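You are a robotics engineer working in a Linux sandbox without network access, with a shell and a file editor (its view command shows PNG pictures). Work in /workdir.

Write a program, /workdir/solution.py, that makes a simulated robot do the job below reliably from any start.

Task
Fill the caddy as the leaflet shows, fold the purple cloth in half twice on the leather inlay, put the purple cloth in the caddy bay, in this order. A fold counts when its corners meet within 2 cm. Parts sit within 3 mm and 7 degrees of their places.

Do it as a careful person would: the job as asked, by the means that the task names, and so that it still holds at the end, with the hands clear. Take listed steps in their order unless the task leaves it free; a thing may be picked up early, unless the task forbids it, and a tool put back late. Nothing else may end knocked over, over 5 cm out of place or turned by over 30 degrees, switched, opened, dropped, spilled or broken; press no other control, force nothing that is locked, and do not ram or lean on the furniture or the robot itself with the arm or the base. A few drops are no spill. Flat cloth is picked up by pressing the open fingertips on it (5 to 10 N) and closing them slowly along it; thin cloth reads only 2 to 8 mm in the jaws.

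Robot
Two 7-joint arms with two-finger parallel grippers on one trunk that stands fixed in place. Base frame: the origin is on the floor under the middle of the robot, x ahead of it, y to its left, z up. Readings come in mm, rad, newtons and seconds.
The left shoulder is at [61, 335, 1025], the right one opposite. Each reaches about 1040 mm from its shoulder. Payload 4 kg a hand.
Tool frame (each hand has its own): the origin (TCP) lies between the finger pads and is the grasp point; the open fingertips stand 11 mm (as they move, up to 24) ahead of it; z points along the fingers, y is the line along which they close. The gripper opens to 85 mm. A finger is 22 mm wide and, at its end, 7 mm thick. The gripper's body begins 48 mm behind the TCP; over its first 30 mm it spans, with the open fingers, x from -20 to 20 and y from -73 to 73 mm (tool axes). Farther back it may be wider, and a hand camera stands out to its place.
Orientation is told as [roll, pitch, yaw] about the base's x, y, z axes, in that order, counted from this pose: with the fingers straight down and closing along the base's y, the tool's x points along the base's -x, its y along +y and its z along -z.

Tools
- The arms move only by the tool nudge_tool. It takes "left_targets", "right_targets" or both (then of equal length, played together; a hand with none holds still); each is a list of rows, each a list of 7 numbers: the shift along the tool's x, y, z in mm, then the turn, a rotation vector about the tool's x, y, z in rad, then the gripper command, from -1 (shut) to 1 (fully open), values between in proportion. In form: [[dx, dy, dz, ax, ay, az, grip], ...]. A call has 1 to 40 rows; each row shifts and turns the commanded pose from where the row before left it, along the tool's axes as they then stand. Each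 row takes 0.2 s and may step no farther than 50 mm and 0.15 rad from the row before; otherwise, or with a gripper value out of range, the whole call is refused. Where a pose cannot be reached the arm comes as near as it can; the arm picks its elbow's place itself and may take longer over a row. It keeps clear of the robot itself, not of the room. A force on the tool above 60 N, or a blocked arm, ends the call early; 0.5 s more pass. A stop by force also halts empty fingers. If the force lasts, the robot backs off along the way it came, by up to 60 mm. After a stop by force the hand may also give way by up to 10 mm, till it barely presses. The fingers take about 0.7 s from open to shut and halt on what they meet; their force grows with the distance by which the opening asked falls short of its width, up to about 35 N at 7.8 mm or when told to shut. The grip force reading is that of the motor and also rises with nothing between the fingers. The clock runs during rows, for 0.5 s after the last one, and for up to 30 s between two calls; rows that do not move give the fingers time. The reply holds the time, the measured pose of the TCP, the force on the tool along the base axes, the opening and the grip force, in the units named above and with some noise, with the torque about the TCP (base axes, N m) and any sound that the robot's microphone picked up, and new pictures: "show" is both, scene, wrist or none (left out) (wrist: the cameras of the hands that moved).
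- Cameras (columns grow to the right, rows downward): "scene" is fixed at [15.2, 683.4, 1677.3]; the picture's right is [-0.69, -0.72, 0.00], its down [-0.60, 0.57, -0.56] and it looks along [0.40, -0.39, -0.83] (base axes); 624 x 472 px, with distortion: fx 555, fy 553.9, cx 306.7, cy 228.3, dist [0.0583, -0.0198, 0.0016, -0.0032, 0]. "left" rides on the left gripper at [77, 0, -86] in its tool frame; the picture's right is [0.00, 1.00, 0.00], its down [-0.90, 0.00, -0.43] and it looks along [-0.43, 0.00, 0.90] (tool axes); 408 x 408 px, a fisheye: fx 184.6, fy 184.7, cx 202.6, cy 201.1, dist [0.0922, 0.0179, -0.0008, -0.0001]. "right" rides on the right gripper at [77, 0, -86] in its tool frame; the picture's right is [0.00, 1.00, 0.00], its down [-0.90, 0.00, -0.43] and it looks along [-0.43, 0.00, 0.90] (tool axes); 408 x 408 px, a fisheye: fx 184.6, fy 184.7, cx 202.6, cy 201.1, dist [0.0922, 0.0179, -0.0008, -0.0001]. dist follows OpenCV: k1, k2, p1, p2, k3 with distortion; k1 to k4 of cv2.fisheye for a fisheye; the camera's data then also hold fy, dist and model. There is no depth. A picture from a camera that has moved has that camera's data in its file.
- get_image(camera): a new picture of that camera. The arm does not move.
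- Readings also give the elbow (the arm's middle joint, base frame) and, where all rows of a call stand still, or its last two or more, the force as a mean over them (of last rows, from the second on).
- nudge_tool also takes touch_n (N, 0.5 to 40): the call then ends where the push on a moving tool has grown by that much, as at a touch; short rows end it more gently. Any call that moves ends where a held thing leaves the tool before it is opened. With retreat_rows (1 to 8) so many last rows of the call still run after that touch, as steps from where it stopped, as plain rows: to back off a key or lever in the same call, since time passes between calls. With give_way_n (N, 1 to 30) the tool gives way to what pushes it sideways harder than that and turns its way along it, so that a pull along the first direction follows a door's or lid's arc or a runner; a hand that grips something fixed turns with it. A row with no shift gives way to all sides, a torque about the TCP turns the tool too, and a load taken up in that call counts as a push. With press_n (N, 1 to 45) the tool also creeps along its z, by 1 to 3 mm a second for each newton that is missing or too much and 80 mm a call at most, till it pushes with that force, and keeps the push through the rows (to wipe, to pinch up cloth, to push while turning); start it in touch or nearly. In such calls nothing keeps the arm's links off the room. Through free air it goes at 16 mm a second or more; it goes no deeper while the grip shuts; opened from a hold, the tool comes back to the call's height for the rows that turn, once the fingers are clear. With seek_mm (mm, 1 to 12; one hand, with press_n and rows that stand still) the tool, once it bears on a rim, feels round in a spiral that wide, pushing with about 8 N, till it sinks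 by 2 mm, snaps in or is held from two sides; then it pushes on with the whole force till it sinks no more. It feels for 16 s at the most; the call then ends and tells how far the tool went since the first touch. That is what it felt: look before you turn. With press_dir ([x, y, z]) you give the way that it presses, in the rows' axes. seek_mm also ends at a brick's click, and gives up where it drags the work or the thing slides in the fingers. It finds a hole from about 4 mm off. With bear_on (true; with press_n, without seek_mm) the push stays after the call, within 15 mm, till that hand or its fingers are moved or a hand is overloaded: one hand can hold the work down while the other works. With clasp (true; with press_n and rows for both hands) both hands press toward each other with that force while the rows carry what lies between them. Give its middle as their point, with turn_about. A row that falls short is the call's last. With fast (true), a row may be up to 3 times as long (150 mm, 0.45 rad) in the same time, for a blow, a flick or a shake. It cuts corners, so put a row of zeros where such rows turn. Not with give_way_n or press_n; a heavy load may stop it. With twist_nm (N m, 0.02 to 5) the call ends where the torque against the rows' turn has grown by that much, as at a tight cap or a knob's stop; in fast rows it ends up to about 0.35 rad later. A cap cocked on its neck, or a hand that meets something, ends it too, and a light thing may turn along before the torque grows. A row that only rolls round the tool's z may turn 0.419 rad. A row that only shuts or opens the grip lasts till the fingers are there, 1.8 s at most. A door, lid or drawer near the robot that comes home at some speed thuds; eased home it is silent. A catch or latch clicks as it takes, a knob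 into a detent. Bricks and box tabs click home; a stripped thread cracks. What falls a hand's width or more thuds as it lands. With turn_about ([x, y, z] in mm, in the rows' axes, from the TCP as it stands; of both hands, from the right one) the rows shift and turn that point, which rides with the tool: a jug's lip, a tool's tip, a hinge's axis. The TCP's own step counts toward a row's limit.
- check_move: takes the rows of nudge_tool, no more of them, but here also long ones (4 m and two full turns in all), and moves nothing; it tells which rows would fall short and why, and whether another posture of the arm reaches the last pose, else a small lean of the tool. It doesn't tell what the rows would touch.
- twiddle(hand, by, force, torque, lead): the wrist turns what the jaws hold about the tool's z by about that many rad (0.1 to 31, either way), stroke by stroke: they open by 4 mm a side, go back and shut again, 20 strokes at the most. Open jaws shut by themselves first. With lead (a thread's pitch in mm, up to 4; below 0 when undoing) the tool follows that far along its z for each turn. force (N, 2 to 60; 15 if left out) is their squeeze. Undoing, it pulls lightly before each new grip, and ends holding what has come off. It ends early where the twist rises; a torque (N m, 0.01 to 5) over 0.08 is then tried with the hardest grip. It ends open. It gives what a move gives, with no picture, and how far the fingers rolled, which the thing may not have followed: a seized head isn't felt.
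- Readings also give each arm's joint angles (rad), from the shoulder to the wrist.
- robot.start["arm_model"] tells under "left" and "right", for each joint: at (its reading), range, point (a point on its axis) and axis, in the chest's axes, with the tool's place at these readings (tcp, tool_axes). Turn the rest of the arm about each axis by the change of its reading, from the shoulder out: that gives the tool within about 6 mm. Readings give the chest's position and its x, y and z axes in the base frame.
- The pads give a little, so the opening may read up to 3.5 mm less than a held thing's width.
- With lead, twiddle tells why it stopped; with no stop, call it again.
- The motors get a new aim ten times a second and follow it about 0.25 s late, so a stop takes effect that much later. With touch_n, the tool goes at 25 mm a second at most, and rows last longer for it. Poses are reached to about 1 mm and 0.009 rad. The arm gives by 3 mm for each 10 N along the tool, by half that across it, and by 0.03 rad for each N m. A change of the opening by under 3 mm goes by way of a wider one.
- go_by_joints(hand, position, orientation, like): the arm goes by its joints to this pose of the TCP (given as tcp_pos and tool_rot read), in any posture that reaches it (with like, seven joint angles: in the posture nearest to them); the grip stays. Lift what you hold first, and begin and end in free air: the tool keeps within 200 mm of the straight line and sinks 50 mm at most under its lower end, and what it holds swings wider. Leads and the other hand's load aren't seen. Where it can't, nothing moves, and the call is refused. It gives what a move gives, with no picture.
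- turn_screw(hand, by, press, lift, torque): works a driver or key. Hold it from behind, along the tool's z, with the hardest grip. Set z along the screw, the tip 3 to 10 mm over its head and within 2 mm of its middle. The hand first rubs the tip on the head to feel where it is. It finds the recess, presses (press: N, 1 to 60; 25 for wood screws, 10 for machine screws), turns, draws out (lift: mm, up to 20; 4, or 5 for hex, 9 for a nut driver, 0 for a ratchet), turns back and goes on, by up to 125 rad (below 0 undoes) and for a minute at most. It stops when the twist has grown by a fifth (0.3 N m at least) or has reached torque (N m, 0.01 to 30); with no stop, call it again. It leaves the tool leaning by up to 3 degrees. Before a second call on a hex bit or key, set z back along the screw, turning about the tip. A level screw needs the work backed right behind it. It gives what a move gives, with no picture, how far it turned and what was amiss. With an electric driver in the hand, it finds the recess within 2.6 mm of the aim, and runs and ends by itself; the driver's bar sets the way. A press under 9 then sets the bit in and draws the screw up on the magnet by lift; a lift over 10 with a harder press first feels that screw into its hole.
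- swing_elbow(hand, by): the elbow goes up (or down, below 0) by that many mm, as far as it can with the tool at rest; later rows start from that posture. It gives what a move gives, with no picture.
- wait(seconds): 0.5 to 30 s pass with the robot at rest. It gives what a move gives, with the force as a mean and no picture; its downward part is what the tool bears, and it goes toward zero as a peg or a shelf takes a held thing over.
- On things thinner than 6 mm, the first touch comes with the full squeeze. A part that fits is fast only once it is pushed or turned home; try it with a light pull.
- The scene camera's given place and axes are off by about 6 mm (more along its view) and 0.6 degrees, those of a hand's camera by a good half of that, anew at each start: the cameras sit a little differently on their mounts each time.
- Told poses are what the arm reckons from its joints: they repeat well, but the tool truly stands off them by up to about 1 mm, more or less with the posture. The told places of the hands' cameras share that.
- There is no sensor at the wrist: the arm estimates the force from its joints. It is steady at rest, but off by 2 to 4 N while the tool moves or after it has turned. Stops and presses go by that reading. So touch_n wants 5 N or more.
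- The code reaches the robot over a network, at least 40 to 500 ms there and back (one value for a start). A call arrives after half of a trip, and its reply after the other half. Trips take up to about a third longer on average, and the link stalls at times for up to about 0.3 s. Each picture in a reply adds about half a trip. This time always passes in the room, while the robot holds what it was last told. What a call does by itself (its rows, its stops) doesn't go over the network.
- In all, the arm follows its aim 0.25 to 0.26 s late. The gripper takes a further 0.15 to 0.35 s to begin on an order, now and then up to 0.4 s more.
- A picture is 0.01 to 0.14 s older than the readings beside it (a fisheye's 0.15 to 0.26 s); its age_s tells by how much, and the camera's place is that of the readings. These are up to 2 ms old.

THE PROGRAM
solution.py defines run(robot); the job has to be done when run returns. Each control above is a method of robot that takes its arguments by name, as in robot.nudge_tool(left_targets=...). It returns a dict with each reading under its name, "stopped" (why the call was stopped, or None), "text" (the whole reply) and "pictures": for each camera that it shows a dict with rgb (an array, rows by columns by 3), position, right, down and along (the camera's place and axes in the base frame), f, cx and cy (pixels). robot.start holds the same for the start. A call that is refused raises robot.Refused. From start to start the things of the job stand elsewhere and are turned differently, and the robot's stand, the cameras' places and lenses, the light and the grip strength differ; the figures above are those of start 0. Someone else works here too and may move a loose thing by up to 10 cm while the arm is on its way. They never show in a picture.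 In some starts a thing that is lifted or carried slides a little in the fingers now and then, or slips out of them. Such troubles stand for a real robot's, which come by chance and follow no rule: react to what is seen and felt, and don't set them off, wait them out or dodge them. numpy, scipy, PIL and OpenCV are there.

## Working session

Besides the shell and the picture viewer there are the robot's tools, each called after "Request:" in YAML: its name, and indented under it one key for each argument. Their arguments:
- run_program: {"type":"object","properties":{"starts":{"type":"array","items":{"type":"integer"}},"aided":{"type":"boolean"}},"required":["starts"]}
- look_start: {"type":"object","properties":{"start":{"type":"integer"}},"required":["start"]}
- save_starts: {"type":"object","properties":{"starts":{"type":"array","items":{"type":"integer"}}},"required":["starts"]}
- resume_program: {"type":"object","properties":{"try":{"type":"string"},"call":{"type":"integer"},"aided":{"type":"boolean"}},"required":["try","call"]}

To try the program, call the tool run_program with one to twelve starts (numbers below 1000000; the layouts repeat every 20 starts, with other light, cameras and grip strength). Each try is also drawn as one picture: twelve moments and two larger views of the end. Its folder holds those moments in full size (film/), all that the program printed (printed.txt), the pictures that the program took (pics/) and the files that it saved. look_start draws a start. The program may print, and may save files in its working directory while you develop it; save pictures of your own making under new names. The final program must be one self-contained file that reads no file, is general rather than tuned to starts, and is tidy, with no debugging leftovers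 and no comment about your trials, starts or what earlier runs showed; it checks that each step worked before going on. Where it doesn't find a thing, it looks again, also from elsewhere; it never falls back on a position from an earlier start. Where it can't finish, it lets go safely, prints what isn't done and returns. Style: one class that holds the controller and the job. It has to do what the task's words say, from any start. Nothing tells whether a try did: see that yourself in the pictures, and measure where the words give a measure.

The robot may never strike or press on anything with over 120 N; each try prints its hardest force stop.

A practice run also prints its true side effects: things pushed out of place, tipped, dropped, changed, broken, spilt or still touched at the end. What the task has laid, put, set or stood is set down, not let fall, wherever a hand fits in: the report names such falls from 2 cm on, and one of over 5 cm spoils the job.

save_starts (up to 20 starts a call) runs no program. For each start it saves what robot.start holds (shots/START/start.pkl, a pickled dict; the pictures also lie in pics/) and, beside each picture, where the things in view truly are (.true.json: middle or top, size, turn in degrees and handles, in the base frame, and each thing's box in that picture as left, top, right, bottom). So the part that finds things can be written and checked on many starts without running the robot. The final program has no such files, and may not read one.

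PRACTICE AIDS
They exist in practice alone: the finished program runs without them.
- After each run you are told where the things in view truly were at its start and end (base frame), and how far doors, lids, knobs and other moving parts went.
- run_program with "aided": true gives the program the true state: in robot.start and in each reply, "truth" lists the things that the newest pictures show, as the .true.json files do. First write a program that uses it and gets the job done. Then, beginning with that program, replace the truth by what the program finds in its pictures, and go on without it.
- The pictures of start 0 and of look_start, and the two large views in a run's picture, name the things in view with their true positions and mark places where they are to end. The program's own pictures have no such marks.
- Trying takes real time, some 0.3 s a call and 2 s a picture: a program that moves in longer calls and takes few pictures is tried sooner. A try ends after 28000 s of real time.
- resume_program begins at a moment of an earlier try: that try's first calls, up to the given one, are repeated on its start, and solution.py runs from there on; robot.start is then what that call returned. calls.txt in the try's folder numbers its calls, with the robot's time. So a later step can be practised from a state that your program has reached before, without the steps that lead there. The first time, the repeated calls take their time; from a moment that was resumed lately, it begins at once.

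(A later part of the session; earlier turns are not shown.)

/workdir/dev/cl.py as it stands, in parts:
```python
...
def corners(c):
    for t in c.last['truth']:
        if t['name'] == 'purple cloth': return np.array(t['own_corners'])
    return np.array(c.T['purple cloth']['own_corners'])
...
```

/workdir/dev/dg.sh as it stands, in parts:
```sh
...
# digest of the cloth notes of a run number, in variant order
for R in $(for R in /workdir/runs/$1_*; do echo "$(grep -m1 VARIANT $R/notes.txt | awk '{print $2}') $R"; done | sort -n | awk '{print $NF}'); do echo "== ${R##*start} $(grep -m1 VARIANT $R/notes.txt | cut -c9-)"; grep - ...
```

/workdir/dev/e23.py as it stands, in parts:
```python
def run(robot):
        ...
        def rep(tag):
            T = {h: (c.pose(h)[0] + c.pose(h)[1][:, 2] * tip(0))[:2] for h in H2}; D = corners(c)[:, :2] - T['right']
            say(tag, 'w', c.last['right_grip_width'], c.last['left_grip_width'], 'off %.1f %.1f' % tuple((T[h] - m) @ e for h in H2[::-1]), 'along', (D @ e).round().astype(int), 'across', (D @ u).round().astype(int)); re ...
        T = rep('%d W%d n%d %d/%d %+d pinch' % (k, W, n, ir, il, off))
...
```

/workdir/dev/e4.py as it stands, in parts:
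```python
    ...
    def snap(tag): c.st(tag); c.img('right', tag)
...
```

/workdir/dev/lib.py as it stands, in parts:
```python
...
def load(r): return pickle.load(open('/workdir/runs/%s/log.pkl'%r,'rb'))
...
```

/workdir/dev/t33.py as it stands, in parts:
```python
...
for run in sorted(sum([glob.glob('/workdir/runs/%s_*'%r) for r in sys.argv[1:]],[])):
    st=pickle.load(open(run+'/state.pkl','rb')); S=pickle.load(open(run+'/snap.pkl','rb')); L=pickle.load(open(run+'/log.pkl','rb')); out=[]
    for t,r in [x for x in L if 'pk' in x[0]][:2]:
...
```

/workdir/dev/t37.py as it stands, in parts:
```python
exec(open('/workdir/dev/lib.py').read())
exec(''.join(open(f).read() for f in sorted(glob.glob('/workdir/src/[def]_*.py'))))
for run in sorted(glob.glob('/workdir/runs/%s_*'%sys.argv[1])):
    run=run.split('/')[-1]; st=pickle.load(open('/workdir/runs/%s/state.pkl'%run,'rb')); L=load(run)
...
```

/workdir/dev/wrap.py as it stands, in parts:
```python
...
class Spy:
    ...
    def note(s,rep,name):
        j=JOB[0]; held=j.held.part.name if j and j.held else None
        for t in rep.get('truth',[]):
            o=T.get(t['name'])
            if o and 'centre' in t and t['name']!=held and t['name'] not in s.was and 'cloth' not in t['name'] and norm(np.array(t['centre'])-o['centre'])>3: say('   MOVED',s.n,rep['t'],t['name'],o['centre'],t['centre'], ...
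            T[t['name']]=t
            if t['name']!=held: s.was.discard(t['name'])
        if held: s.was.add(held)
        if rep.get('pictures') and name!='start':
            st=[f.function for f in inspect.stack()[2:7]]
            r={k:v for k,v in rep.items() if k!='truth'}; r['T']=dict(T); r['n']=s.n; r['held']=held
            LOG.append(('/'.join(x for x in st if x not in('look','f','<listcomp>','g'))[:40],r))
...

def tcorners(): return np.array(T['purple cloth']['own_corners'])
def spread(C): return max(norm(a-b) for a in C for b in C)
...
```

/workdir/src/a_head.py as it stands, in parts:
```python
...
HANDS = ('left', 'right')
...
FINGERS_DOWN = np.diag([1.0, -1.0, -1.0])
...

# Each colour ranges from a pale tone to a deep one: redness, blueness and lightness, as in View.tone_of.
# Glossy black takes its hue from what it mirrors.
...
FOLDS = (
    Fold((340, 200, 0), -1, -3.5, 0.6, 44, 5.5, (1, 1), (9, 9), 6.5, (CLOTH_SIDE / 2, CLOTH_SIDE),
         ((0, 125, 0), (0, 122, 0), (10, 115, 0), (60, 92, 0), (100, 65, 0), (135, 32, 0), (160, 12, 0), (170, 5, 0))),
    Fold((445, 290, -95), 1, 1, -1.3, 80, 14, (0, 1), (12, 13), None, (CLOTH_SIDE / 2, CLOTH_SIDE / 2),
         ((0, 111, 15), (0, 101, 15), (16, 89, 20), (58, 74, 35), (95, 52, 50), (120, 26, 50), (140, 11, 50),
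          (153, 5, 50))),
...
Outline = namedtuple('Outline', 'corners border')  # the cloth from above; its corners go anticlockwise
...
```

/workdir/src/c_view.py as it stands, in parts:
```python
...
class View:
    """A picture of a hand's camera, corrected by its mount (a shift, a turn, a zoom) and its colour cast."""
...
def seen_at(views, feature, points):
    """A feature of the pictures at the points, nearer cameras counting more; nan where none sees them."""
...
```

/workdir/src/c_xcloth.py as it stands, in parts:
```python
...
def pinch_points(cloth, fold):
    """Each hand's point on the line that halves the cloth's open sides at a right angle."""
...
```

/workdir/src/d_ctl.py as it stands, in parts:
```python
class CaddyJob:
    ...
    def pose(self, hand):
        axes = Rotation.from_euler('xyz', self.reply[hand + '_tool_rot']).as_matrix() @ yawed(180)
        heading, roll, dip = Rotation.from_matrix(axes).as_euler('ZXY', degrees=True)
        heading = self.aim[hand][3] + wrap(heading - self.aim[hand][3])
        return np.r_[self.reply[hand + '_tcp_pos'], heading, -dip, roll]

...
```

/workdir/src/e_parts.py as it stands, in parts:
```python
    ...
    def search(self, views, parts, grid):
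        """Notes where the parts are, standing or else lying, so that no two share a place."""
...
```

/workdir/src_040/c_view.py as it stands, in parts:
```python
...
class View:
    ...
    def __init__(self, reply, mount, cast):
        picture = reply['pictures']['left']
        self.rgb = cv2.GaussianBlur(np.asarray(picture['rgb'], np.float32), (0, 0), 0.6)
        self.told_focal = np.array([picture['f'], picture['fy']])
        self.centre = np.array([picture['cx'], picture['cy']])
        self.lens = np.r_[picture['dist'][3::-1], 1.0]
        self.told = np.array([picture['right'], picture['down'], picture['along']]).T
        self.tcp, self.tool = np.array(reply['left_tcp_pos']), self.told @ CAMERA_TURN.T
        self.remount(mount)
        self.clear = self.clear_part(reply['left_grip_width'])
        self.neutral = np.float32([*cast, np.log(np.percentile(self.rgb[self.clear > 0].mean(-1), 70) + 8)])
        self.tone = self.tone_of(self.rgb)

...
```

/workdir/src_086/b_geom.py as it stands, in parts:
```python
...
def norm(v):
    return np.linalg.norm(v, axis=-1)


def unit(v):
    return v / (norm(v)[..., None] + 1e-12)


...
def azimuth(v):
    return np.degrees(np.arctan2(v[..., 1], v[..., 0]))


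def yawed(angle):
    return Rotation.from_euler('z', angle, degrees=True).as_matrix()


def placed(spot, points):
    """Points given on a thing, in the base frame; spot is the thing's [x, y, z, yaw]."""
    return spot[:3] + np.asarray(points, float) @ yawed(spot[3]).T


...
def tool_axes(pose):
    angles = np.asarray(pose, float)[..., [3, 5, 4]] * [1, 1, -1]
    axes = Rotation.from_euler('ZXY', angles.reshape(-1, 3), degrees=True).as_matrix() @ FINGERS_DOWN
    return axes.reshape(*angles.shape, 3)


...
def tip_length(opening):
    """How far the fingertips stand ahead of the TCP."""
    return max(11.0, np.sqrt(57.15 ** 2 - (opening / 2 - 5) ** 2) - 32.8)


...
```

```bash
cd /workdir && cat > dev/t38.py <<'E'
import pickle,glob,sys,re,numpy as np
exec(''.join(open('/workdir/src/'+f).read() for f in ('a_head.py','b_geom.py')))
np.set_printoptions(suppress=True,precision=1,linewidth=200)
def tips(r):
    o={}
    for h in HANDS:
        ax=Rotation.from_euler('xyz', r[h+'_tool_rot']).as_matrix()@yawed(180)@FINGERS_DOWN
        o[h]=(np.array(r[h+'_tcp_pos'])+tip_length(0)*ax[:,2],ax)
    return o
rows=[]
for n in sys.argv[1:]:
  for R in sorted(glob.glob('runs/%s_*'%n)):
    try: L=pickle.load(open(R+'/log.pkl','rb'))
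    except Exception: continue
    prev=None
    for tag,r in L:
        if 'purple cloth' not in r['T']: continue
        C=np.array(r['T']['purple cloth']['own_corners'])
        if 'pk' in tag and prev is not None and norm(prev[0]-prev[3])>200:
            t=tips(r); P=prev
            f=unit(P[3]+P[2]-P[0]-P[1]); s=unit(P[0]+P[3]-P[1]-P[2]); m=P.mean(0)
            sh=[(t[h][0]-m)@f for h in HANDS]; ins=[125-abs((t[h][0]-m)@s) for h in HANDS]
            lean=[np.degrees(np.arcsin(abs(t[h][1][:,2]@s))) for h in HANDS]
            roll=[np.degrees(np.arcsin(t[h][1][:,2]@f)) for h in HANDS]
            tl,tr=t['left'][0],t['right'][0]; w=azimuth(tl-tr)-90; D=((C-tr)@yawed(w))[:,0]
            st=re.search(r'strip top-bottom (L .*\] R .*\]) len',open(R+'/notes.txt').read())
            print(n,R[-3:],'sh',np.array(sh),'ins',np.array(ins),'lean',np.array(lean).round(),'roll',np.array(roll),'w',r['left_grip_width'],r['right_grip_width'],'L',D[[0,3]].round().astype(int),'R',D[[1,2]].round().astype(int),re.sub(' +',' ',st.group(1)) if st else '')
            break
        if 'pk' not in tag: prev=C
E
python dev/t38.py 081 084 087 093 | sed -E 's/ +/ /g; s/\[ /[/g; s/\. / /g; s/\.\]/]/g'
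```

```text
081 220 sh [-2.5 -2.3] ins [14.1 9 ] lean [10 10] roll [0.2 -0.1] w 2.1 3.7 L [-112 104] R [-105 112] L [7 -5 -1] R [11 -4 0]
081 221 sh [-3.9 -3.9] ins [14.2 8.9] lean [10 10] roll [-0 0.4] w 2.0 2.0 L [-109 103] R [-93 125] L [8 10 -1] R [-29 11 -1]
081 222 sh [-2.5 -2.3] ins [12.8 11.2] lean [10 10] roll [0.1 0.1] w 2.0 2.0 L [-108 104] R [-106 110] L [8 -3 -1] R [4 -1 0]
081 223 sh [-1.1 -1.5] ins [13.3 10.4] lean [10 10] roll [0.6 0.1] w 1.9 2.9 L [-112 105] R [-104 112] L [6 -4 -1] R [3 -3 0]
081 224 sh [-4 -2.8] ins [13.9 7.8] lean [10 10] roll [0.1 0 ] w 2.1 2.1 L [-108 105] R [-106 112] L [8 -5 -1] R [6 -3 0]
081 225 sh [-2.5 -0.4] ins [15.3 7.4] lean [10 10] roll [0.5 0.5] w 2.0 2.0 L [-111 104] R [-106 110] L [7 -3 -1] R [2 -3 -1]
081 226 sh [-2.9 -1.6] ins [14 7.1] lean [10 10] roll [0.3 0.5] w 2.2 2.2 L [-110 105] R [-108 109] L [7 -3 -1] R [4 -2 0]
081 227 sh [-3.9 -3.3] ins [16.2 7.8] lean [10 10] roll [-0 0.3] w 1.9 2.4 L [-91 102] R [-105 112] L [-5 -8 -1] R [3 -8 -1]
081 229 sh [-3.6 -2.7] ins [14.5 9.4] lean [10 10] roll [-0.1 0 ] w 2.0 2.0 L [-110 105] R [-104 112] L [7 -2 -1] R [3 -2 0]
081 230 sh [-2.5 0.5] ins [15.4 7.6] lean [10 10] roll [0.3 0.8] w 2.3 2.3 L [-111 105] R [-106 109] L [9 -4 -1] R [2 -2 0]
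081 231 sh [-1.8 -2.4] ins [13.3 7.8] lean [10 10] roll [-0.1 0 ] w 2.0 2.0 L [-108 104] R [-106 112] L [7 -2 -1] R [4 -2 0]
084 301 sh [-3.7 -1.3] ins [13.8 9.8] lean [10 11] roll [0.1 0 ] w 2.0 2.4 L [-98 106] R [-69 110] L [6 -8 -1] R [-7 -7 -1]
084 306 sh [-3 -0.3] ins [12.4 8.5] lean [10 10] roll [0 0.2] w 2.1 2.1 L [-107 105] R [-106 112] L [9 -2 -1] R [4 -1 0]
084 312 sh [-3.6 -1.2] ins [14.7 8.9] lean [10 10] roll [0.4 -0.3] w 2.0 2.0 L [-111 105] R [-104 111] L [7 -4 -1] R [5 -3 0]
084 321 sh [-5 -0.3] ins [13.8 8.3] lean [10 10] roll [0.4 0.1] w 1.9 1.9 L [-108 104] R [-106 112] L [8 -2 -1] R [5 -3 0]
084 326 sh [-3.8 -1.3] ins [14.3 9 ] lean [10 10] roll [0.5 -0.4] w 2.0 4.0 L [-112 104] R [-104 112] L [9 -2 -1] R [3 -1 0]
084 332 sh [-3.6 -2.5] ins [14.2 7.7] lean [10 10] roll [0 -0.2] w 2.5 2.1 L [-101 98] R [-103 112] L [54 -42 0] R [7 0 -1]
084 341 sh [-5.5 -0.6] ins [13.8 8.6] lean [10 10] roll [0.1 0.2] w 2.4 2.0 L [-110 104] R [-106 111] L [9 -3 -1] R [3 -3 0]
084 346 sh [-2.5 -0.1] ins [13.4 8.8] lean [10 10] roll [-0 -0.1] w 2.1 3.6 L [-111 105] R [-105 112] L [9 -2 -1] R [3 -1 0]
084 352 sh [-4 -0.6] ins [14.2 9.6] lean [10 10] roll [0.1 0 ] w 2.0 2.0 L [-110 105] R [-104 111] L [7 -2 -1] R [3 -2 0]
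084 366 sh [-2.7 -0.8] ins [13.5 8 ] lean [10 10] roll [0.1 0.3] w 2.3 2.3 L [-109 105] R [-105 112] L [8 -3 -1] R [3 -2 0]
084 386 sh [-2.2 0 ] ins [13.4 7.5] lean [10 10] roll [0.4 -0.2] w 2.1 6.7 L [-112 102] R [-100 116] L [15 13 -1] R [-33 15 0]
084 406 sh [-3.3 -0.5] ins [13.4 8.7] lean [10 10] roll [0.4 -0.1] w 1.9 1.9 L [-108 105] R [-107 111] L [9 -3 -1] R [4 -3 0]
087 262 sh [-3.7 0 ] ins [14.1 8.4] lean [10 10] roll [0.7 0.3] w 2.0 2.0 L [-109 105] R [-106 112] L [8 -5 -1] R [12 -4 0]
087 263 sh [-3.5 0.5] ins [14.4 9.3] lean [10 10] roll [0.6 0.4] w 2.0 2.0 L [-110 106] R [-108 108] L [9 -3 -1] R [4 -2 0]
087 264 sh [-4.9 -1.3] ins [14.1 7.4] lean [10 10] roll [0.4 -0.2] w 1.9 2.6 L [-111 103] R [-106 112] L [9 -2 -1] R [4 -2 -1]
087 265 sh [-1.9 2 ] ins [15.8 6.6] lean [10 10] roll [0.3 0.7] w 2.1 2.3 L [-111 105] R [-108 106] L [9 -2 -1] R [2 0 0]
087 268 sh [-3.5 -1.7] ins [14.2 10 ] lean [10 10] roll [0.1 -0 ] w 2.1 2.9 L [-111 105] R [-104 112] L [8 -3 -1] R [4 -2 0]
087 269 sh [-3.2 -0.8] ins [14.8 7.7] lean [10 10] roll [0.2 0.2] w 2.0 2.4 L [-112 104] R [-105 112] L [9 -3 -1] R [4 -2 0]
087 270 sh [-2.3 2.1] ins [14.8 6.7] lean [10 10] roll [0.5 0.6] w 2.6 0.0 L [-104 87] R [-125 104] L [20 -7 0] R [-15 -7 -1]
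087 272 sh [-4.4 -0.9] ins [13.9 7 ] lean [10 10] roll [0.2 -0.3] w 2.0 2.0 L [-107 105] R [-104 112] L [7 -2 -1] R [2 -1 0]
087 273 sh [-3.6 0.2] ins [16.4 7.2] lean [10 10] roll [0.2 0.2] w 2.3 2.1 L [-94 99] R [-104 111] L [1 -9 -1] R [3 -9 0]
093 280 sh [0.6 2.9] ins [19 14.1] lean [10 10] roll [-0.1 0.3] w 2.4 2.4 L [-105 104] R [-107 105] L [3 -7 -1] R [8 -6 0]
093 281 sh [-2 -1.6] ins [18.4 12.4] lean [10 10] roll [0.1 -0.1] w 4.2 1.9 L [-106 105] R [-106 109] L [14 -1 0] R [4 1 -1]
093 286 sh [-1.6 0.2] ins [18.8 12 ] lean [10 10] roll [0 0.2] w 2.0 2.0 L [-111 105] R [-105 109] L [21 2 0] R [3 2 -1]
093 287 sh [1.2 3.3] ins [19.6 13.7] lean [10 15] roll [0.1 0.4] w 1.9 1.9 L [-110 105] R [-104 108] L [19 1 0] R [0 2 -1]
093 290 sh [3.9 5 ] ins [19.9 11.9] lean [10 10] roll [0.4 0.5] w 2.3 3.1 L [-110 106] R [-108 102] L [12 -5 -1] R [11 -6 0]
093 291 sh [-0.5 5.2] ins [20.1 16.1] lean [10 10] roll [0.5 1.2] w 2.0 2.3 L [-107 104] R [-106 110] L [12 -2 -1] R [4 0 0]
093 294 sh [0.3 2.7] ins [19.2 14.2] lean [10 15] roll [0.2 0.4] w 2.2 3.3 L [-110 106] R [-107 105] L [10 -2 -1] R [2 -1 0]
093 295 sh [4 4.7] ins [19.9 15.8] lean [10 15] roll [0.1 0.2] w 2.1 3.2 L [-110 101] R [-106 106] L [10 -3 -1] R [2 -2 0]
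093 296 sh [3.3 3.6] ins [20.1 15.2] lean [10 10] roll [0.4 0.2] w 7.6 2.1 L [-86 92] R [-106 111] L [24 -4 0] R [12 -3 0]
093 297 sh [3.2 6 ] ins [21.8 12.3] lean [10 10] roll [0.2 0.4] w 2.1 3.2 L [-108 104] R [-107 101] L [14 -6 -1] R [13 -6 0]
093 298 sh [-1.6 -0.2] ins [20.4 11.4] lean [10 10] roll [0.1 0.1] w 2.1 2.4 L [-108 106] R [-106 109] L [11 0 -1] R [1 1 -1]
093 299 sh [0.5 3.4] ins [20.2 12.6] lean [10 10] roll [0 0.5] w 1.9 1.9 L [-107 104] R [-105 108] L [11 -2 -1] R [2 -1 0]
```

```bash
cd /workdir && cat > dev/t39.py <<'E'
import pickle,glob,sys,re,numpy as np
exec(''.join(open('/workdir/src/'+f).read() for f in ('a_head.py','b_geom.py','c_view.py','c_wparts.py','c_xcloth.py')))
np.set_printoptions(suppress=True,precision=1,linewidth=200)
for R in sorted(glob.glob('runs/087_*')):
    L=pickle.load(open(R+'/log.pkl','rb')); S=pickle.load(open(R+'/snap.pkl','rb'))
    for i,(tag,r) in enumerate(L):
        if 'pk' in tag:
            P=np.array(L[i-1][1]['T']['purple cloth']['own_corners']); n=r['n']
            d=pickle.loads(S[n-3]); o=Outline(*d['cloth'])
            f=unit(P[3]+P[2]-P[0]-P[1]); s=unit(P[0]+P[3]-P[1]-P[2]); m=P.mean(0)
            pp=pinch_points(o,FOLDS[0])
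            def tip(p,w): return p[:3]+tip_length(w)*tool_axes(p)[:,2]
            print(R[-3:],'centre err',np.array([(o.corners.mean(0)-m)@f,(o.corners.mean(0)-m)@s]),'plan',np.array([(pp[h]-m)@s for h in HANDS]),[np.array([(tip(pickle.loads(S[k])['aim'][h],pickle.loads(S[k])['opening'][h])-m)@s for h in HANDS]) for k in range(n-4,n)])
            break
E
python dev/t39.py | sed 's/array//g'
```

```text
262 centre err [-0.2  0.3] plan [ 112.1 -119.8] [([ 112.1, -119.6]), ([ 112. , -119.9]), ([ 112.2, -119.9]), ([ 110.9, -116.6])]
263 centre err [-0.7 -0.2] plan [ 112.  -120.6] [([ 112.2, -120.6]), ([ 111.8, -120.7]), ([ 111.8, -120.7]), ([ 110.6, -115.7])]
264 centre err [-0.6  0.4] plan [ 112.9 -119.6] [([ 112.7, -119.4]), ([ 112.7, -119.6]), ([ 113.1, -119.6]), ([ 110.9, -117.6])]
265 centre err [ 0.5 -1.1] plan [ 111.2 -121.6] [([ 111.3, -121.3]), ([ 111.3, -121.5]), ([ 110.9, -121.5]), ([ 109.2, -118.4])]
268 centre err [-0.1  0.2] plan [ 112.3 -119.8] [([ 112.3, -119.9]), ([ 112.5, -119.8]), ([ 112. , -119.7]), ([ 110.8, -115. ])]
269 centre err [ 0.7 -0.5] plan [ 111.7 -120.2] [([ 111.9, -120. ]), ([ 111.9, -120.2]), ([ 111.6, -120.3]), ([ 110.1, -117.3])]
270 centre err [ 0.6 -0. ] plan [ 112.9 -121.3] [([ 112.7, -121.3]), ([ 113.1, -121.3]), ([ 113.1, -121.3]), ([ 110.2, -118.3])]
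272 centre err [0.5 0.4] plan [ 112.5 -119.6] [([ 112.4, -119.7]), ([ 112.4, -119.7]), ([ 112.5, -119.4]), ([ 111.1, -118. ])]
273 centre err [ 0.4 -0.9] plan [ 112.  -121.5] [([ 112.2, -121.5]), ([ 112.2, -121.5]), ([ 112.2, -121.5]), ([ 108.6, -117.8])]
```

```bash
cd /workdir && cat > dev/t40.py <<'E'
import pickle,glob,sys,re,numpy as np
exec(''.join(open('/workdir/src/'+f).read() for f in ('a_head.py','b_geom.py','c_view.py','c_wparts.py','c_xcloth.py')))
np.set_printoptions(suppress=True,precision=1,linewidth=200)
acc=[]
for R in sorted(glob.glob('runs/087_*')+glob.glob('runs/093_*')):
    L=pickle.load(open(R+'/log.pkl','rb')); S=pickle.load(open(R+'/snap.pkl','rb'))
    for i,(tag,r) in enumerate(L):
        if 'pk' in tag:
            P=np.array(L[i-1][1]['T']['purple cloth']['own_corners']); n=r['n']
            d=pickle.loads(S[n-3]); o=Outline(*d['cloth'])
            f=unit(P[3]+P[2]-P[0]-P[1]); s=unit(P[0]+P[3]-P[1]-P[2]); m=P.mean(0)
            a,b=(o.border-m)@f,(o.border-m)@s
            ts=np.arange(-112.5,113,12.5)
            acc.append([[np.mean(u[(abs(v-t)<4)&(sg*u>110)]) for t in ts] for u,v,sg in ((b,a,1),(b,a,-1),(a,b,1),(a,b,-1))])
            break
print(np.array([(P-m)@f,(P-m)@s]))
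acc=np.array(acc)
for k,nm in enumerate(('left','right','front','back')): print(nm,np.nanmean(acc[:,k],0),'sd',np.nanstd(acc[:,k],0).mean().round(1))
E
python dev/t40.py 2>/dev/null
```

```text
[[-127.8 -124.3  127.4  124.6]
 [ 126.3 -123.2 -125.7  122.5]]
left [123.7 122.8 122.2 122.  122.1 122.2 122.2 122.1 121.8 121.1 120.1 119.1 118.  117.3 116.9 117.  117.8 119.  120.6] sd 0.5
right [-121.9 -121.8 -121.8 -122.1 -123.1 -124.3 -126.  -127.6 -128.9 -129.7 -130.2 -130.2 -129.7 -128.9 -127.8 -126.6 -125.7 -125.  -124.3] sd 0.7
front [125.1 125.1 124.9 125.  126.  127.6 129.2 130.4 131.3 131.6 131.3 130.5 128.9 127.1 125.6 125.  124.6 124.  123.4] sd 0.7
back [-122.4 -121.1 -119.6 -118.1 -117.2 -117.1 -117.6 -118.1 -118.4 -118.6 -118.9 -118.4 -117.7 -117.4 -117.4 -118.2 -119.6 -121.6 -123.9] sd 0.5
```

```bash
cd /workdir && sed -n '/^class View/,/^def /p' src/c_view.py | head -90; cat > dev/t41.py <<'E'
import pickle,glob,sys,re,numpy as np
exec(''.join(open('/workdir/src/'+f).read() for f in ('a_head.py','b_geom.py','c_view.py','c_wparts.py','c_xcloth.py')))
np.set_printoptions(suppress=True,precision=1,linewidth=200)
def tips(r):
    o={}
    for h in HANDS:
        ax=Rotation.from_euler('xyz', r[h+'_tool_rot']).as_matrix()@yawed(180)@FINGERS_DOWN
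        o[h]=np.array(r[h+'_tcp_pos'])+tip_length(0)*ax[:,2]
    return o
def ends(view, pick, across,inw):
    ahead = np.arange(-150.0, 151)
    band = np.array([placed(pick, np.outer(ahead, [1, 0, 0]) + [0, across - np.sign(across) * inward, -2]) for inward in inw])
    blueness = np.nan_to_num(seen_at([view], 'blueness', band), nan=-0.3).mean(0)
    rise = np.convolve(blueness, [1, 1, 1, 0, -1, -1, -1], 'same') * (abs(abs(ahead) - 105) < 40)
    return int(ahead[(rise * (ahead < 0)).argmax()]), int(ahead[(rise * (ahead > 0)).argmin()])
ims=[];nm=[]
for n in ('081','084','087','093'):
  for R in sorted(glob.glob('runs/%s_*'%n)):
    L=pickle.load(open(R+'/log.pkl','rb')); S=pickle.load(open(R+'/snap.pkl','rb'))
    for i,(tag,r) in enumerate(L):
        if 'pk' in tag:
            C=np.array(r['T']['purple cloth']['own_corners'])
            if norm(C[0]-C[3])<100: break
            d=pickle.loads(S[r['n']-1]); t=tips(r); line=(t['left']-t['right'])[:2]
            pick=np.r_[(t['left']+t['right'])[:2]/2,744,azimuth(line)-90,0]; half=norm(line)/2
            V=View(r,d['mount'],d['cast']),View(r,np.zeros(7),d['cast'],'right')
            D=((C-t['right'])@yawed(pick[3]))[:,0].round().astype(int)
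            st=re.search(r'strip top-bottom (L .*\] R .*\]) len',open(R+'/notes.txt').read())
            print(n,R[-3:],r['n'],'w',r['left_grip_width'],r['right_grip_width'],'L',D[[0,3]],*[ends(V[0],pick,half,i) for i in ((3,6,9),(20,25,30))],'R',D[[1,2]],*[ends(V[1],pick,-half,i) for i in ((3,6,9),(20,25,30))],re.sub(' +',' ',st.group(1)) if st else '')
E
python dev/t41.py | sed -E 's/ +/ /g; s/\[ /[/g; s/, /,/g'
```

```text
class View:
    """A picture of a hand's camera, corrected by its mount (a shift, a turn, a zoom) and its colour cast."""

    def __init__(self, reply, mount, cast, hand='left'):
        picture = reply['pictures'][hand]
        self.rgb = cv2.GaussianBlur(np.asarray(picture['rgb'], np.float32), (0, 0), 0.6)
        self.told_focal = np.array([picture['f'], picture['fy']])
        self.centre = np.array([picture['cx'], picture['cy']])
        self.lens = np.r_[picture['dist'][3::-1], 1.0]
        self.told = np.array([picture['right'], picture['down'], picture['along']]).T
        self.tcp, self.tool = np.array(reply[hand + '_tcp_pos']), self.told @ CAMERA_TURN.T
        self.remount(mount)
        self.clear = self.clear_part(reply[hand + '_grip_width'])
        self.neutral = np.float32([*cast, np.log(np.percentile(self.rgb[self.clear > 0].mean(-1), 70) + 8)])
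        self.tone = self.tone_of(self.rgb)

    def remount(self, mount):
        self.place = self.tcp + self.tool @ (CAMERA_PLACE + mount[:3])
        self.axes = self.told @ Rotation.from_rotvec(mount[3:6], degrees=True).as_matrix()
        self.focal = self.told_focal * (1 + mount[6])

    def project(self, points):
        q = (points - self.place) @ self.axes
        aside = norm(q[..., :2]) + 1e-9
        angle = np.arctan2(aside, q[..., 2])
        return q[..., :2] * (angle * np.polyval(self.lens, angle ** 2) / aside)[..., None] * self.focal + self.centre

    def on_level(self, pixels, z):
        """Where the pixels' rays meet the height z."""
        flat = (pixels - self.centre) / self.focal
        angles = np.linspace(0, 1.6, 800)
        angle = np.interp(norm(flat), angles * np.polyval(self.lens, angles ** 2), angles)[..., None]
        rays = np.concatenate([unit(flat) * np.sin(angle), np.cos(angle)], -1) @ self.axes.T
        return self.place + rays * ((z - self.place[2]) / np.minimum(rays[..., 2:], -1e-3))

    def clear_part(self, opening):
        """1 where the picture shows the room, 0 on the hand and outside the lens."""
        mask = np.zeros(self.rgb.shape[:2], np.uint8)
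        cv2.circle(mask, tuple(map(int, self.centre)), int(1.18 * self.focal[0]), 1, -1)
        tip, half = tip_length(opening), opening / 2
        cuts = [(12, half - 1, half + 9, tip + 1), (12, half - 1, half + 14, tip - 36),
                (20, 0.8 * half - 3, half + 24, tip - 48), (21, 12, 68, -70)]
        mask[int(self.centre[1] + 0.6 * self.focal[1]):] = 0
        for side, pair in product((-1, 1), zip(cuts, cuts[1:])):
            corners = np.array([(x, side * y, z) for wide, *ys, z in pair for x in (-wide, wide) for y in ys])
            pixels = self.project(self.tcp + corners @ self.tool.T)
            cv2.fillConvexPoly(mask, cv2.convexHull(pixels.astype(np.int32)), 0)
        return mask.astype(np.float32)

    def tone_of(self, rgb):
        """Redness, blueness and lightness, as logarithms."""
        red, green, blue = np.moveaxis(np.log(rgb.astype(np.float32) + 8), -1, 0)
        return np.dstack([red - green, blue - green, (red + green + blue) / 3]) - self.neutral

    @cached_property
    def ground(self):
        """The tone that the picture would have without the small things in it."""
        scale = min(1.0, 21 * max(self.place[2] - TABLE_Z - 60, 80) / (95 * self.focal[0]))
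        small = cv2.resize(np.dstack([self.rgb, self.clear]), None, fx=scale, fy=scale, interpolation=cv2.INTER_AREA)
        neutral = np.indices(small.shape[:2]).sum(0)[..., None] % 2 * 255
        median = cv2.medianBlur(np.where(small[..., 3:] > 0.5, small[..., :3], neutral).astype(np.uint8), 21)
        return self.tone_of(cv2.resize(median, self.clear.shape[::-1]))

    @cached_property
    def colours(self):
        """For each of COLOURS, how surely a pixel shows a small thing of that colour."""
        pale, deep = np.array(list(COLOURS.values()), np.float32).transpose(1, 0, 2)
        span, match = (deep - pale) / TONE_SPREADS, 0.0
        glow = ramp(self.ground[..., 1:2], -0.05, 0.25) * np.float32(CLOTH_GLOW)
        for tone in (self.tone, self.tone - glow):
            off = (tone[:, :, None] - pale) / TONE_SPREADS
            along = np.clip((off * span).sum(-1) / (span * span).sum(-1), 0, 1)
            match = np.maximum(match, np.exp(-0.25 * ((off - along[..., None] * span) ** 2).sum(-1)))
        stands_out = ramp(norm((self.tone - self.ground) / [0.1, 0.13, 0.3]), 0.5, 1.5)[..., None]
        return match * np.maximum(stands_out, LEAST_STANDING_OUT)

    @cached_property
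    def dark(self):
        return ramp(self.ground[..., 2] - self.tone[..., 2], 0.1, 0.5)

    @cached_property
    def blueness(self):
        return self.tone[..., 1].copy()

    @cached_property
    def purple(self):
        return ramp(self.tone[..., 1], -0.05, 0.12) * ramp(self.tone[..., 0], -0.02, 0.05)

    @cached_property
    def white(self):
081 220 184 w 2.1 3.7 L [-112 104] (-107,106) (-104,107) R [-105 112] (-99,111) (-98,111) L [7 -5 -1] R [11 -4 0]
081 221 189 w 2.0 2.0 L [-109 103] (-104,105) (-100,108) R [-93 125] (-96,128) (-95,126) L [8 10 -1] R [-29 11 -1]
081 222 195 w 2.0 2.0 L [-108 104] (-104,105) (-101,107) R [-106 110] (-112,108) (-110,109) L [8 -3 -1] R [4 -1 0]
081 223 185 w 1.9 2.9 L [-112 105] (-105,105) (-101,107) R [-104 112] (-107,107) (-105,107) L [6 -4 -1] R [3 -3 0]
081 224 184 w 2.1 2.1 L [-108 105] (-104,106) (-101,107) R [-106 112] (-106,106) (-104,106) L [8 -5 -1] R [6 -3 0]
081 225 183 w 2.0 2.0 L [-111 104] (-106,105) (-103,107) R [-106 110] (-104,113) (-103,113) L [7 -3 -1] R [2 -3 -1]
081 226 216 w 2.2 2.2 L [-110 105] (-106,106) (-103,107) R [-108 109] (-105,113) (-103,113) L [7 -3 -1] R [4 -2 0]
081 227 196 w 1.9 2.4 L [-91 102] (-87,105) (-86,107) R [-105 112] (-99,105) (-96,105) L [-5 -8 -1] R [3 -8 -1]
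081 229 187 w 2.0 2.0 L [-110 105] (-108,106) (-104,107) R [-104 112] (-105,109) (-103,109) L [7 -2 -1] R [3 -2 0]
081 230 184 w 2.3 2.3 L [-111 105] (-106,106) (-103,108) R [-106 109] (-103,108) (-102,108) L [9 -4 -1] R [2 -2 0]
081 231 215 w 2.0 2.0 L [-108 104] (-103,105) (-100,107) R [-106 112] (-98,104) (-96,104) L [7 -2 -1] R [4 -2 0]
084 301 76 w 2.0 2.4 L [-98 106] (-96,106) (-91,107) R [-69 110] (-71,108) (-72,109) L [6 -8 -1] R [-7 -7 -1]
084 301 98 w 2.0 2.8 L [-107 107] (-103,105) (-102,107) R [-95 104] (-93,104) (-95,105) L [6 -8 -1] R [-7 -7 -1]
084 306 55 w 2.1 2.1 L [-107 105] (-104,106) (-101,108) R [-106 112] (-105,115) (-103,115) L [9 -2 -1] R [4 -1 0]
084 312 77 w 2.0 2.0 L [-111 105] (-106,106) (-103,107) R [-104 111] (-102,116) (-101,116) L [7 -4 -1] R [5 -3 0]
084 321 74 w 1.9 1.9 L [-108 104] (-104,105) (-101,107) R [-106 112] (-103,110) (-101,110) L [8 -2 -1] R [5 -3 0]
084 326 54 w 2.0 4.0 L [-112 104] (-106,105) (-103,107) R [-104 112] (-101,106) (-99,106) L [9 -2 -1] R [3 -1 0]
084 332 88 w 2.5 2.1 L [-101 98] (-97,101) (-94,104) R [-103 112] (-100,110) (-97,110) L [54 -42 0] R [7 0 -1]
084 341 75 w 2.4 2.0 L [-110 104] (-106,105) (-103,107) R [-106 111] (-97,107) (-95,107) L [9 -3 -1] R [3 -3 0]
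084 346 54 w 2.1 3.6 L [-111 105] (-107,106) (-104,108) R [-105 112] (-105,110) (-104,109) L [9 -2 -1] R [3 -1 0]
084 352 78 w 2.0 2.0 L [-110 105] (-106,106) (-102,107) R [-104 111] (-114,114) (-112,114) L [7 -2 -1] R [3 -2 0]
084 366 57 w 2.3 2.3 L [-109 105] (-105,106) (-102,108) R [-105 112] (-105,110) (-103,110) L [8 -3 -1] R [3 -2 0]
084 386 57 w 2.1 6.7 L [-112 102] (-107,106) (-103,108) R [-100 116] (-101,106) (-100,106) L [15 13 -1] R [-33 15 0]
084 406 55 w 1.9 1.9 L [-108 105] (-104,106) (-102,108) R [-107 111] (-104,110) (-101,111) L [9 -3 -1] R [4 -3 0]
087 262 204 w 2.0 2.0 L [-109 105] (-105,105) (-102,107) R [-106 112] (-105,114) (-104,114) L [8 -5 -1] R [12 -4 0]
087 263 223 w 2.0 2.0 L [-110 106] (-106,106) (-104,107) R [-108 108] (-111,105) (-109,105) L [9 -3 -1] R [4 -2 0]
087 264 182 w 1.9 2.6 L [-111 103] (-105,104) (-102,106) R [-106 112] (-101,110) (-100,110) L [9 -2 -1] R [4 -2 -1]
087 265 233 w 2.1 2.3 L [-111 105] (-106,106) (-103,107) R [-108 106] (-108,109) (-106,109) L [9 -2 -1] R [2 0 0]
087 268 182 w 2.1 2.9 L [-111 105] (-106,106) (-103,108) R [-104 112] (-106,116) (-105,116) L [8 -3 -1] R [4 -2 0]
087 269 208 w 2.0 2.4 L [-112 104] (-107,106) (-104,107) R [-105 112] (-103,109) (-102,109) L [9 -3 -1] R [4 -2 0]
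087 270 198 w 2.6 0.0 L [-104 87] (-102,92) (-102,94) R [-125 104] (-128,103) (-126,101) L [20 -7 0] R [-15 -7 -1]
087 270 220 w 3.8 1.9 L [-95 87] (-90,93) (-87,96) R [-90 112] (-92,110) (-90,109) L [20 -7 0] R [-15 -7 -1]
087 270 240 w 2.9 1.6 L [-86 89] (-83,92) (-83,95) R [-104 104] (-107,102) (-104,102) L [20 -7 0] R [-15 -7 -1]
087 272 197 w 2.0 2.0 L [-107 105] (-104,106) (-101,108) R [-104 112] (-110,118) (-108,118) L [7 -2 -1] R [2 -1 0]
087 273 191 w 2.3 2.1 L [-94 99] (-90,101) (-89,104) R [-104 111] (-99,112) (-97,111) L [1 -9 -1] R [3 -9 0]
093 280 211 w 2.4 2.4 L [-105 104] (-99,104) (-97,105) R [-107 105] (-106,108) (-104,108) L [3 -7 -1] R [8 -6 0]
093 281 185 w 4.2 1.9 L [-106 105] (-101,106) (-98,107) R [-106 109] (-104,112) (-102,112) L [14 -1 0] R [4 1 -1]
093 286 183 w 2.0 2.0 L [-111 105] (-105,107) (-102,108) R [-105 109] (-102,109) (-100,109) L [21 2 0] R [3 2 -1]
093 287 190 w 1.9 1.9 L [-110 105] (-105,106) (-102,107) R [-104 108] (-107,110) (-106,111) L [19 1 0] R [0 2 -1]
093 290 182 w 2.3 3.1 L [-110 106] (-105,106) (-102,106) R [-108 102] (-108,107) (-106,107) L [12 -5 -1] R [11 -6 0]
093 291 184 w 2.0 2.3 L [-107 104] (-103,105) (-101,107) R [-106 110] (-103,109) (-101,109) L [12 -2 -1] R [4 0 0]
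093 294 189 w 2.2 3.3 L [-110 106] (-106,106) (-103,106) R [-107 105] (-108,106) (-106,106) L [10 -2 -1] R [2 -1 0]
093 295 190 w 2.1 3.2 L [-110 101] (-105,104) (-102,105) R [-106 106] (-108,111) (-107,111) L [10 -3 -1] R [2 -2 0]
093 296 189 w 7.6 2.1 L [-86 92] (-83,96) (-83,98) R [-106 111] (-112,109) (-108,108) L [24 -4 0] R [12 -3 0]
093 296 209 w 2.3 2.1 L [-84 73] (-81,81) (-82,85) R [-107 107] (-113,105) (-109,103) L [24 -4 0] R [12 -3 0]
093 297 188 w 2.1 3.2 L [-108 104] (-102,104) (-99,104) R [-107 101] (-108,103) (-106,103) L [14 -6 -1] R [13 -6 0]
093 298 189 w 2.1 2.4 L [-108 106] (-103,106) (-100,108) R [-106 109] (-103,115) (-102,115) L [11 0 -1] R [1 1 -1]
093 299 189 w 1.9 1.9 L [-107 104] (-102,105) (-100,106) R [-105 108] (-105,108) (-103,108) L [11 -2 -1] R [2 -1 0]
```

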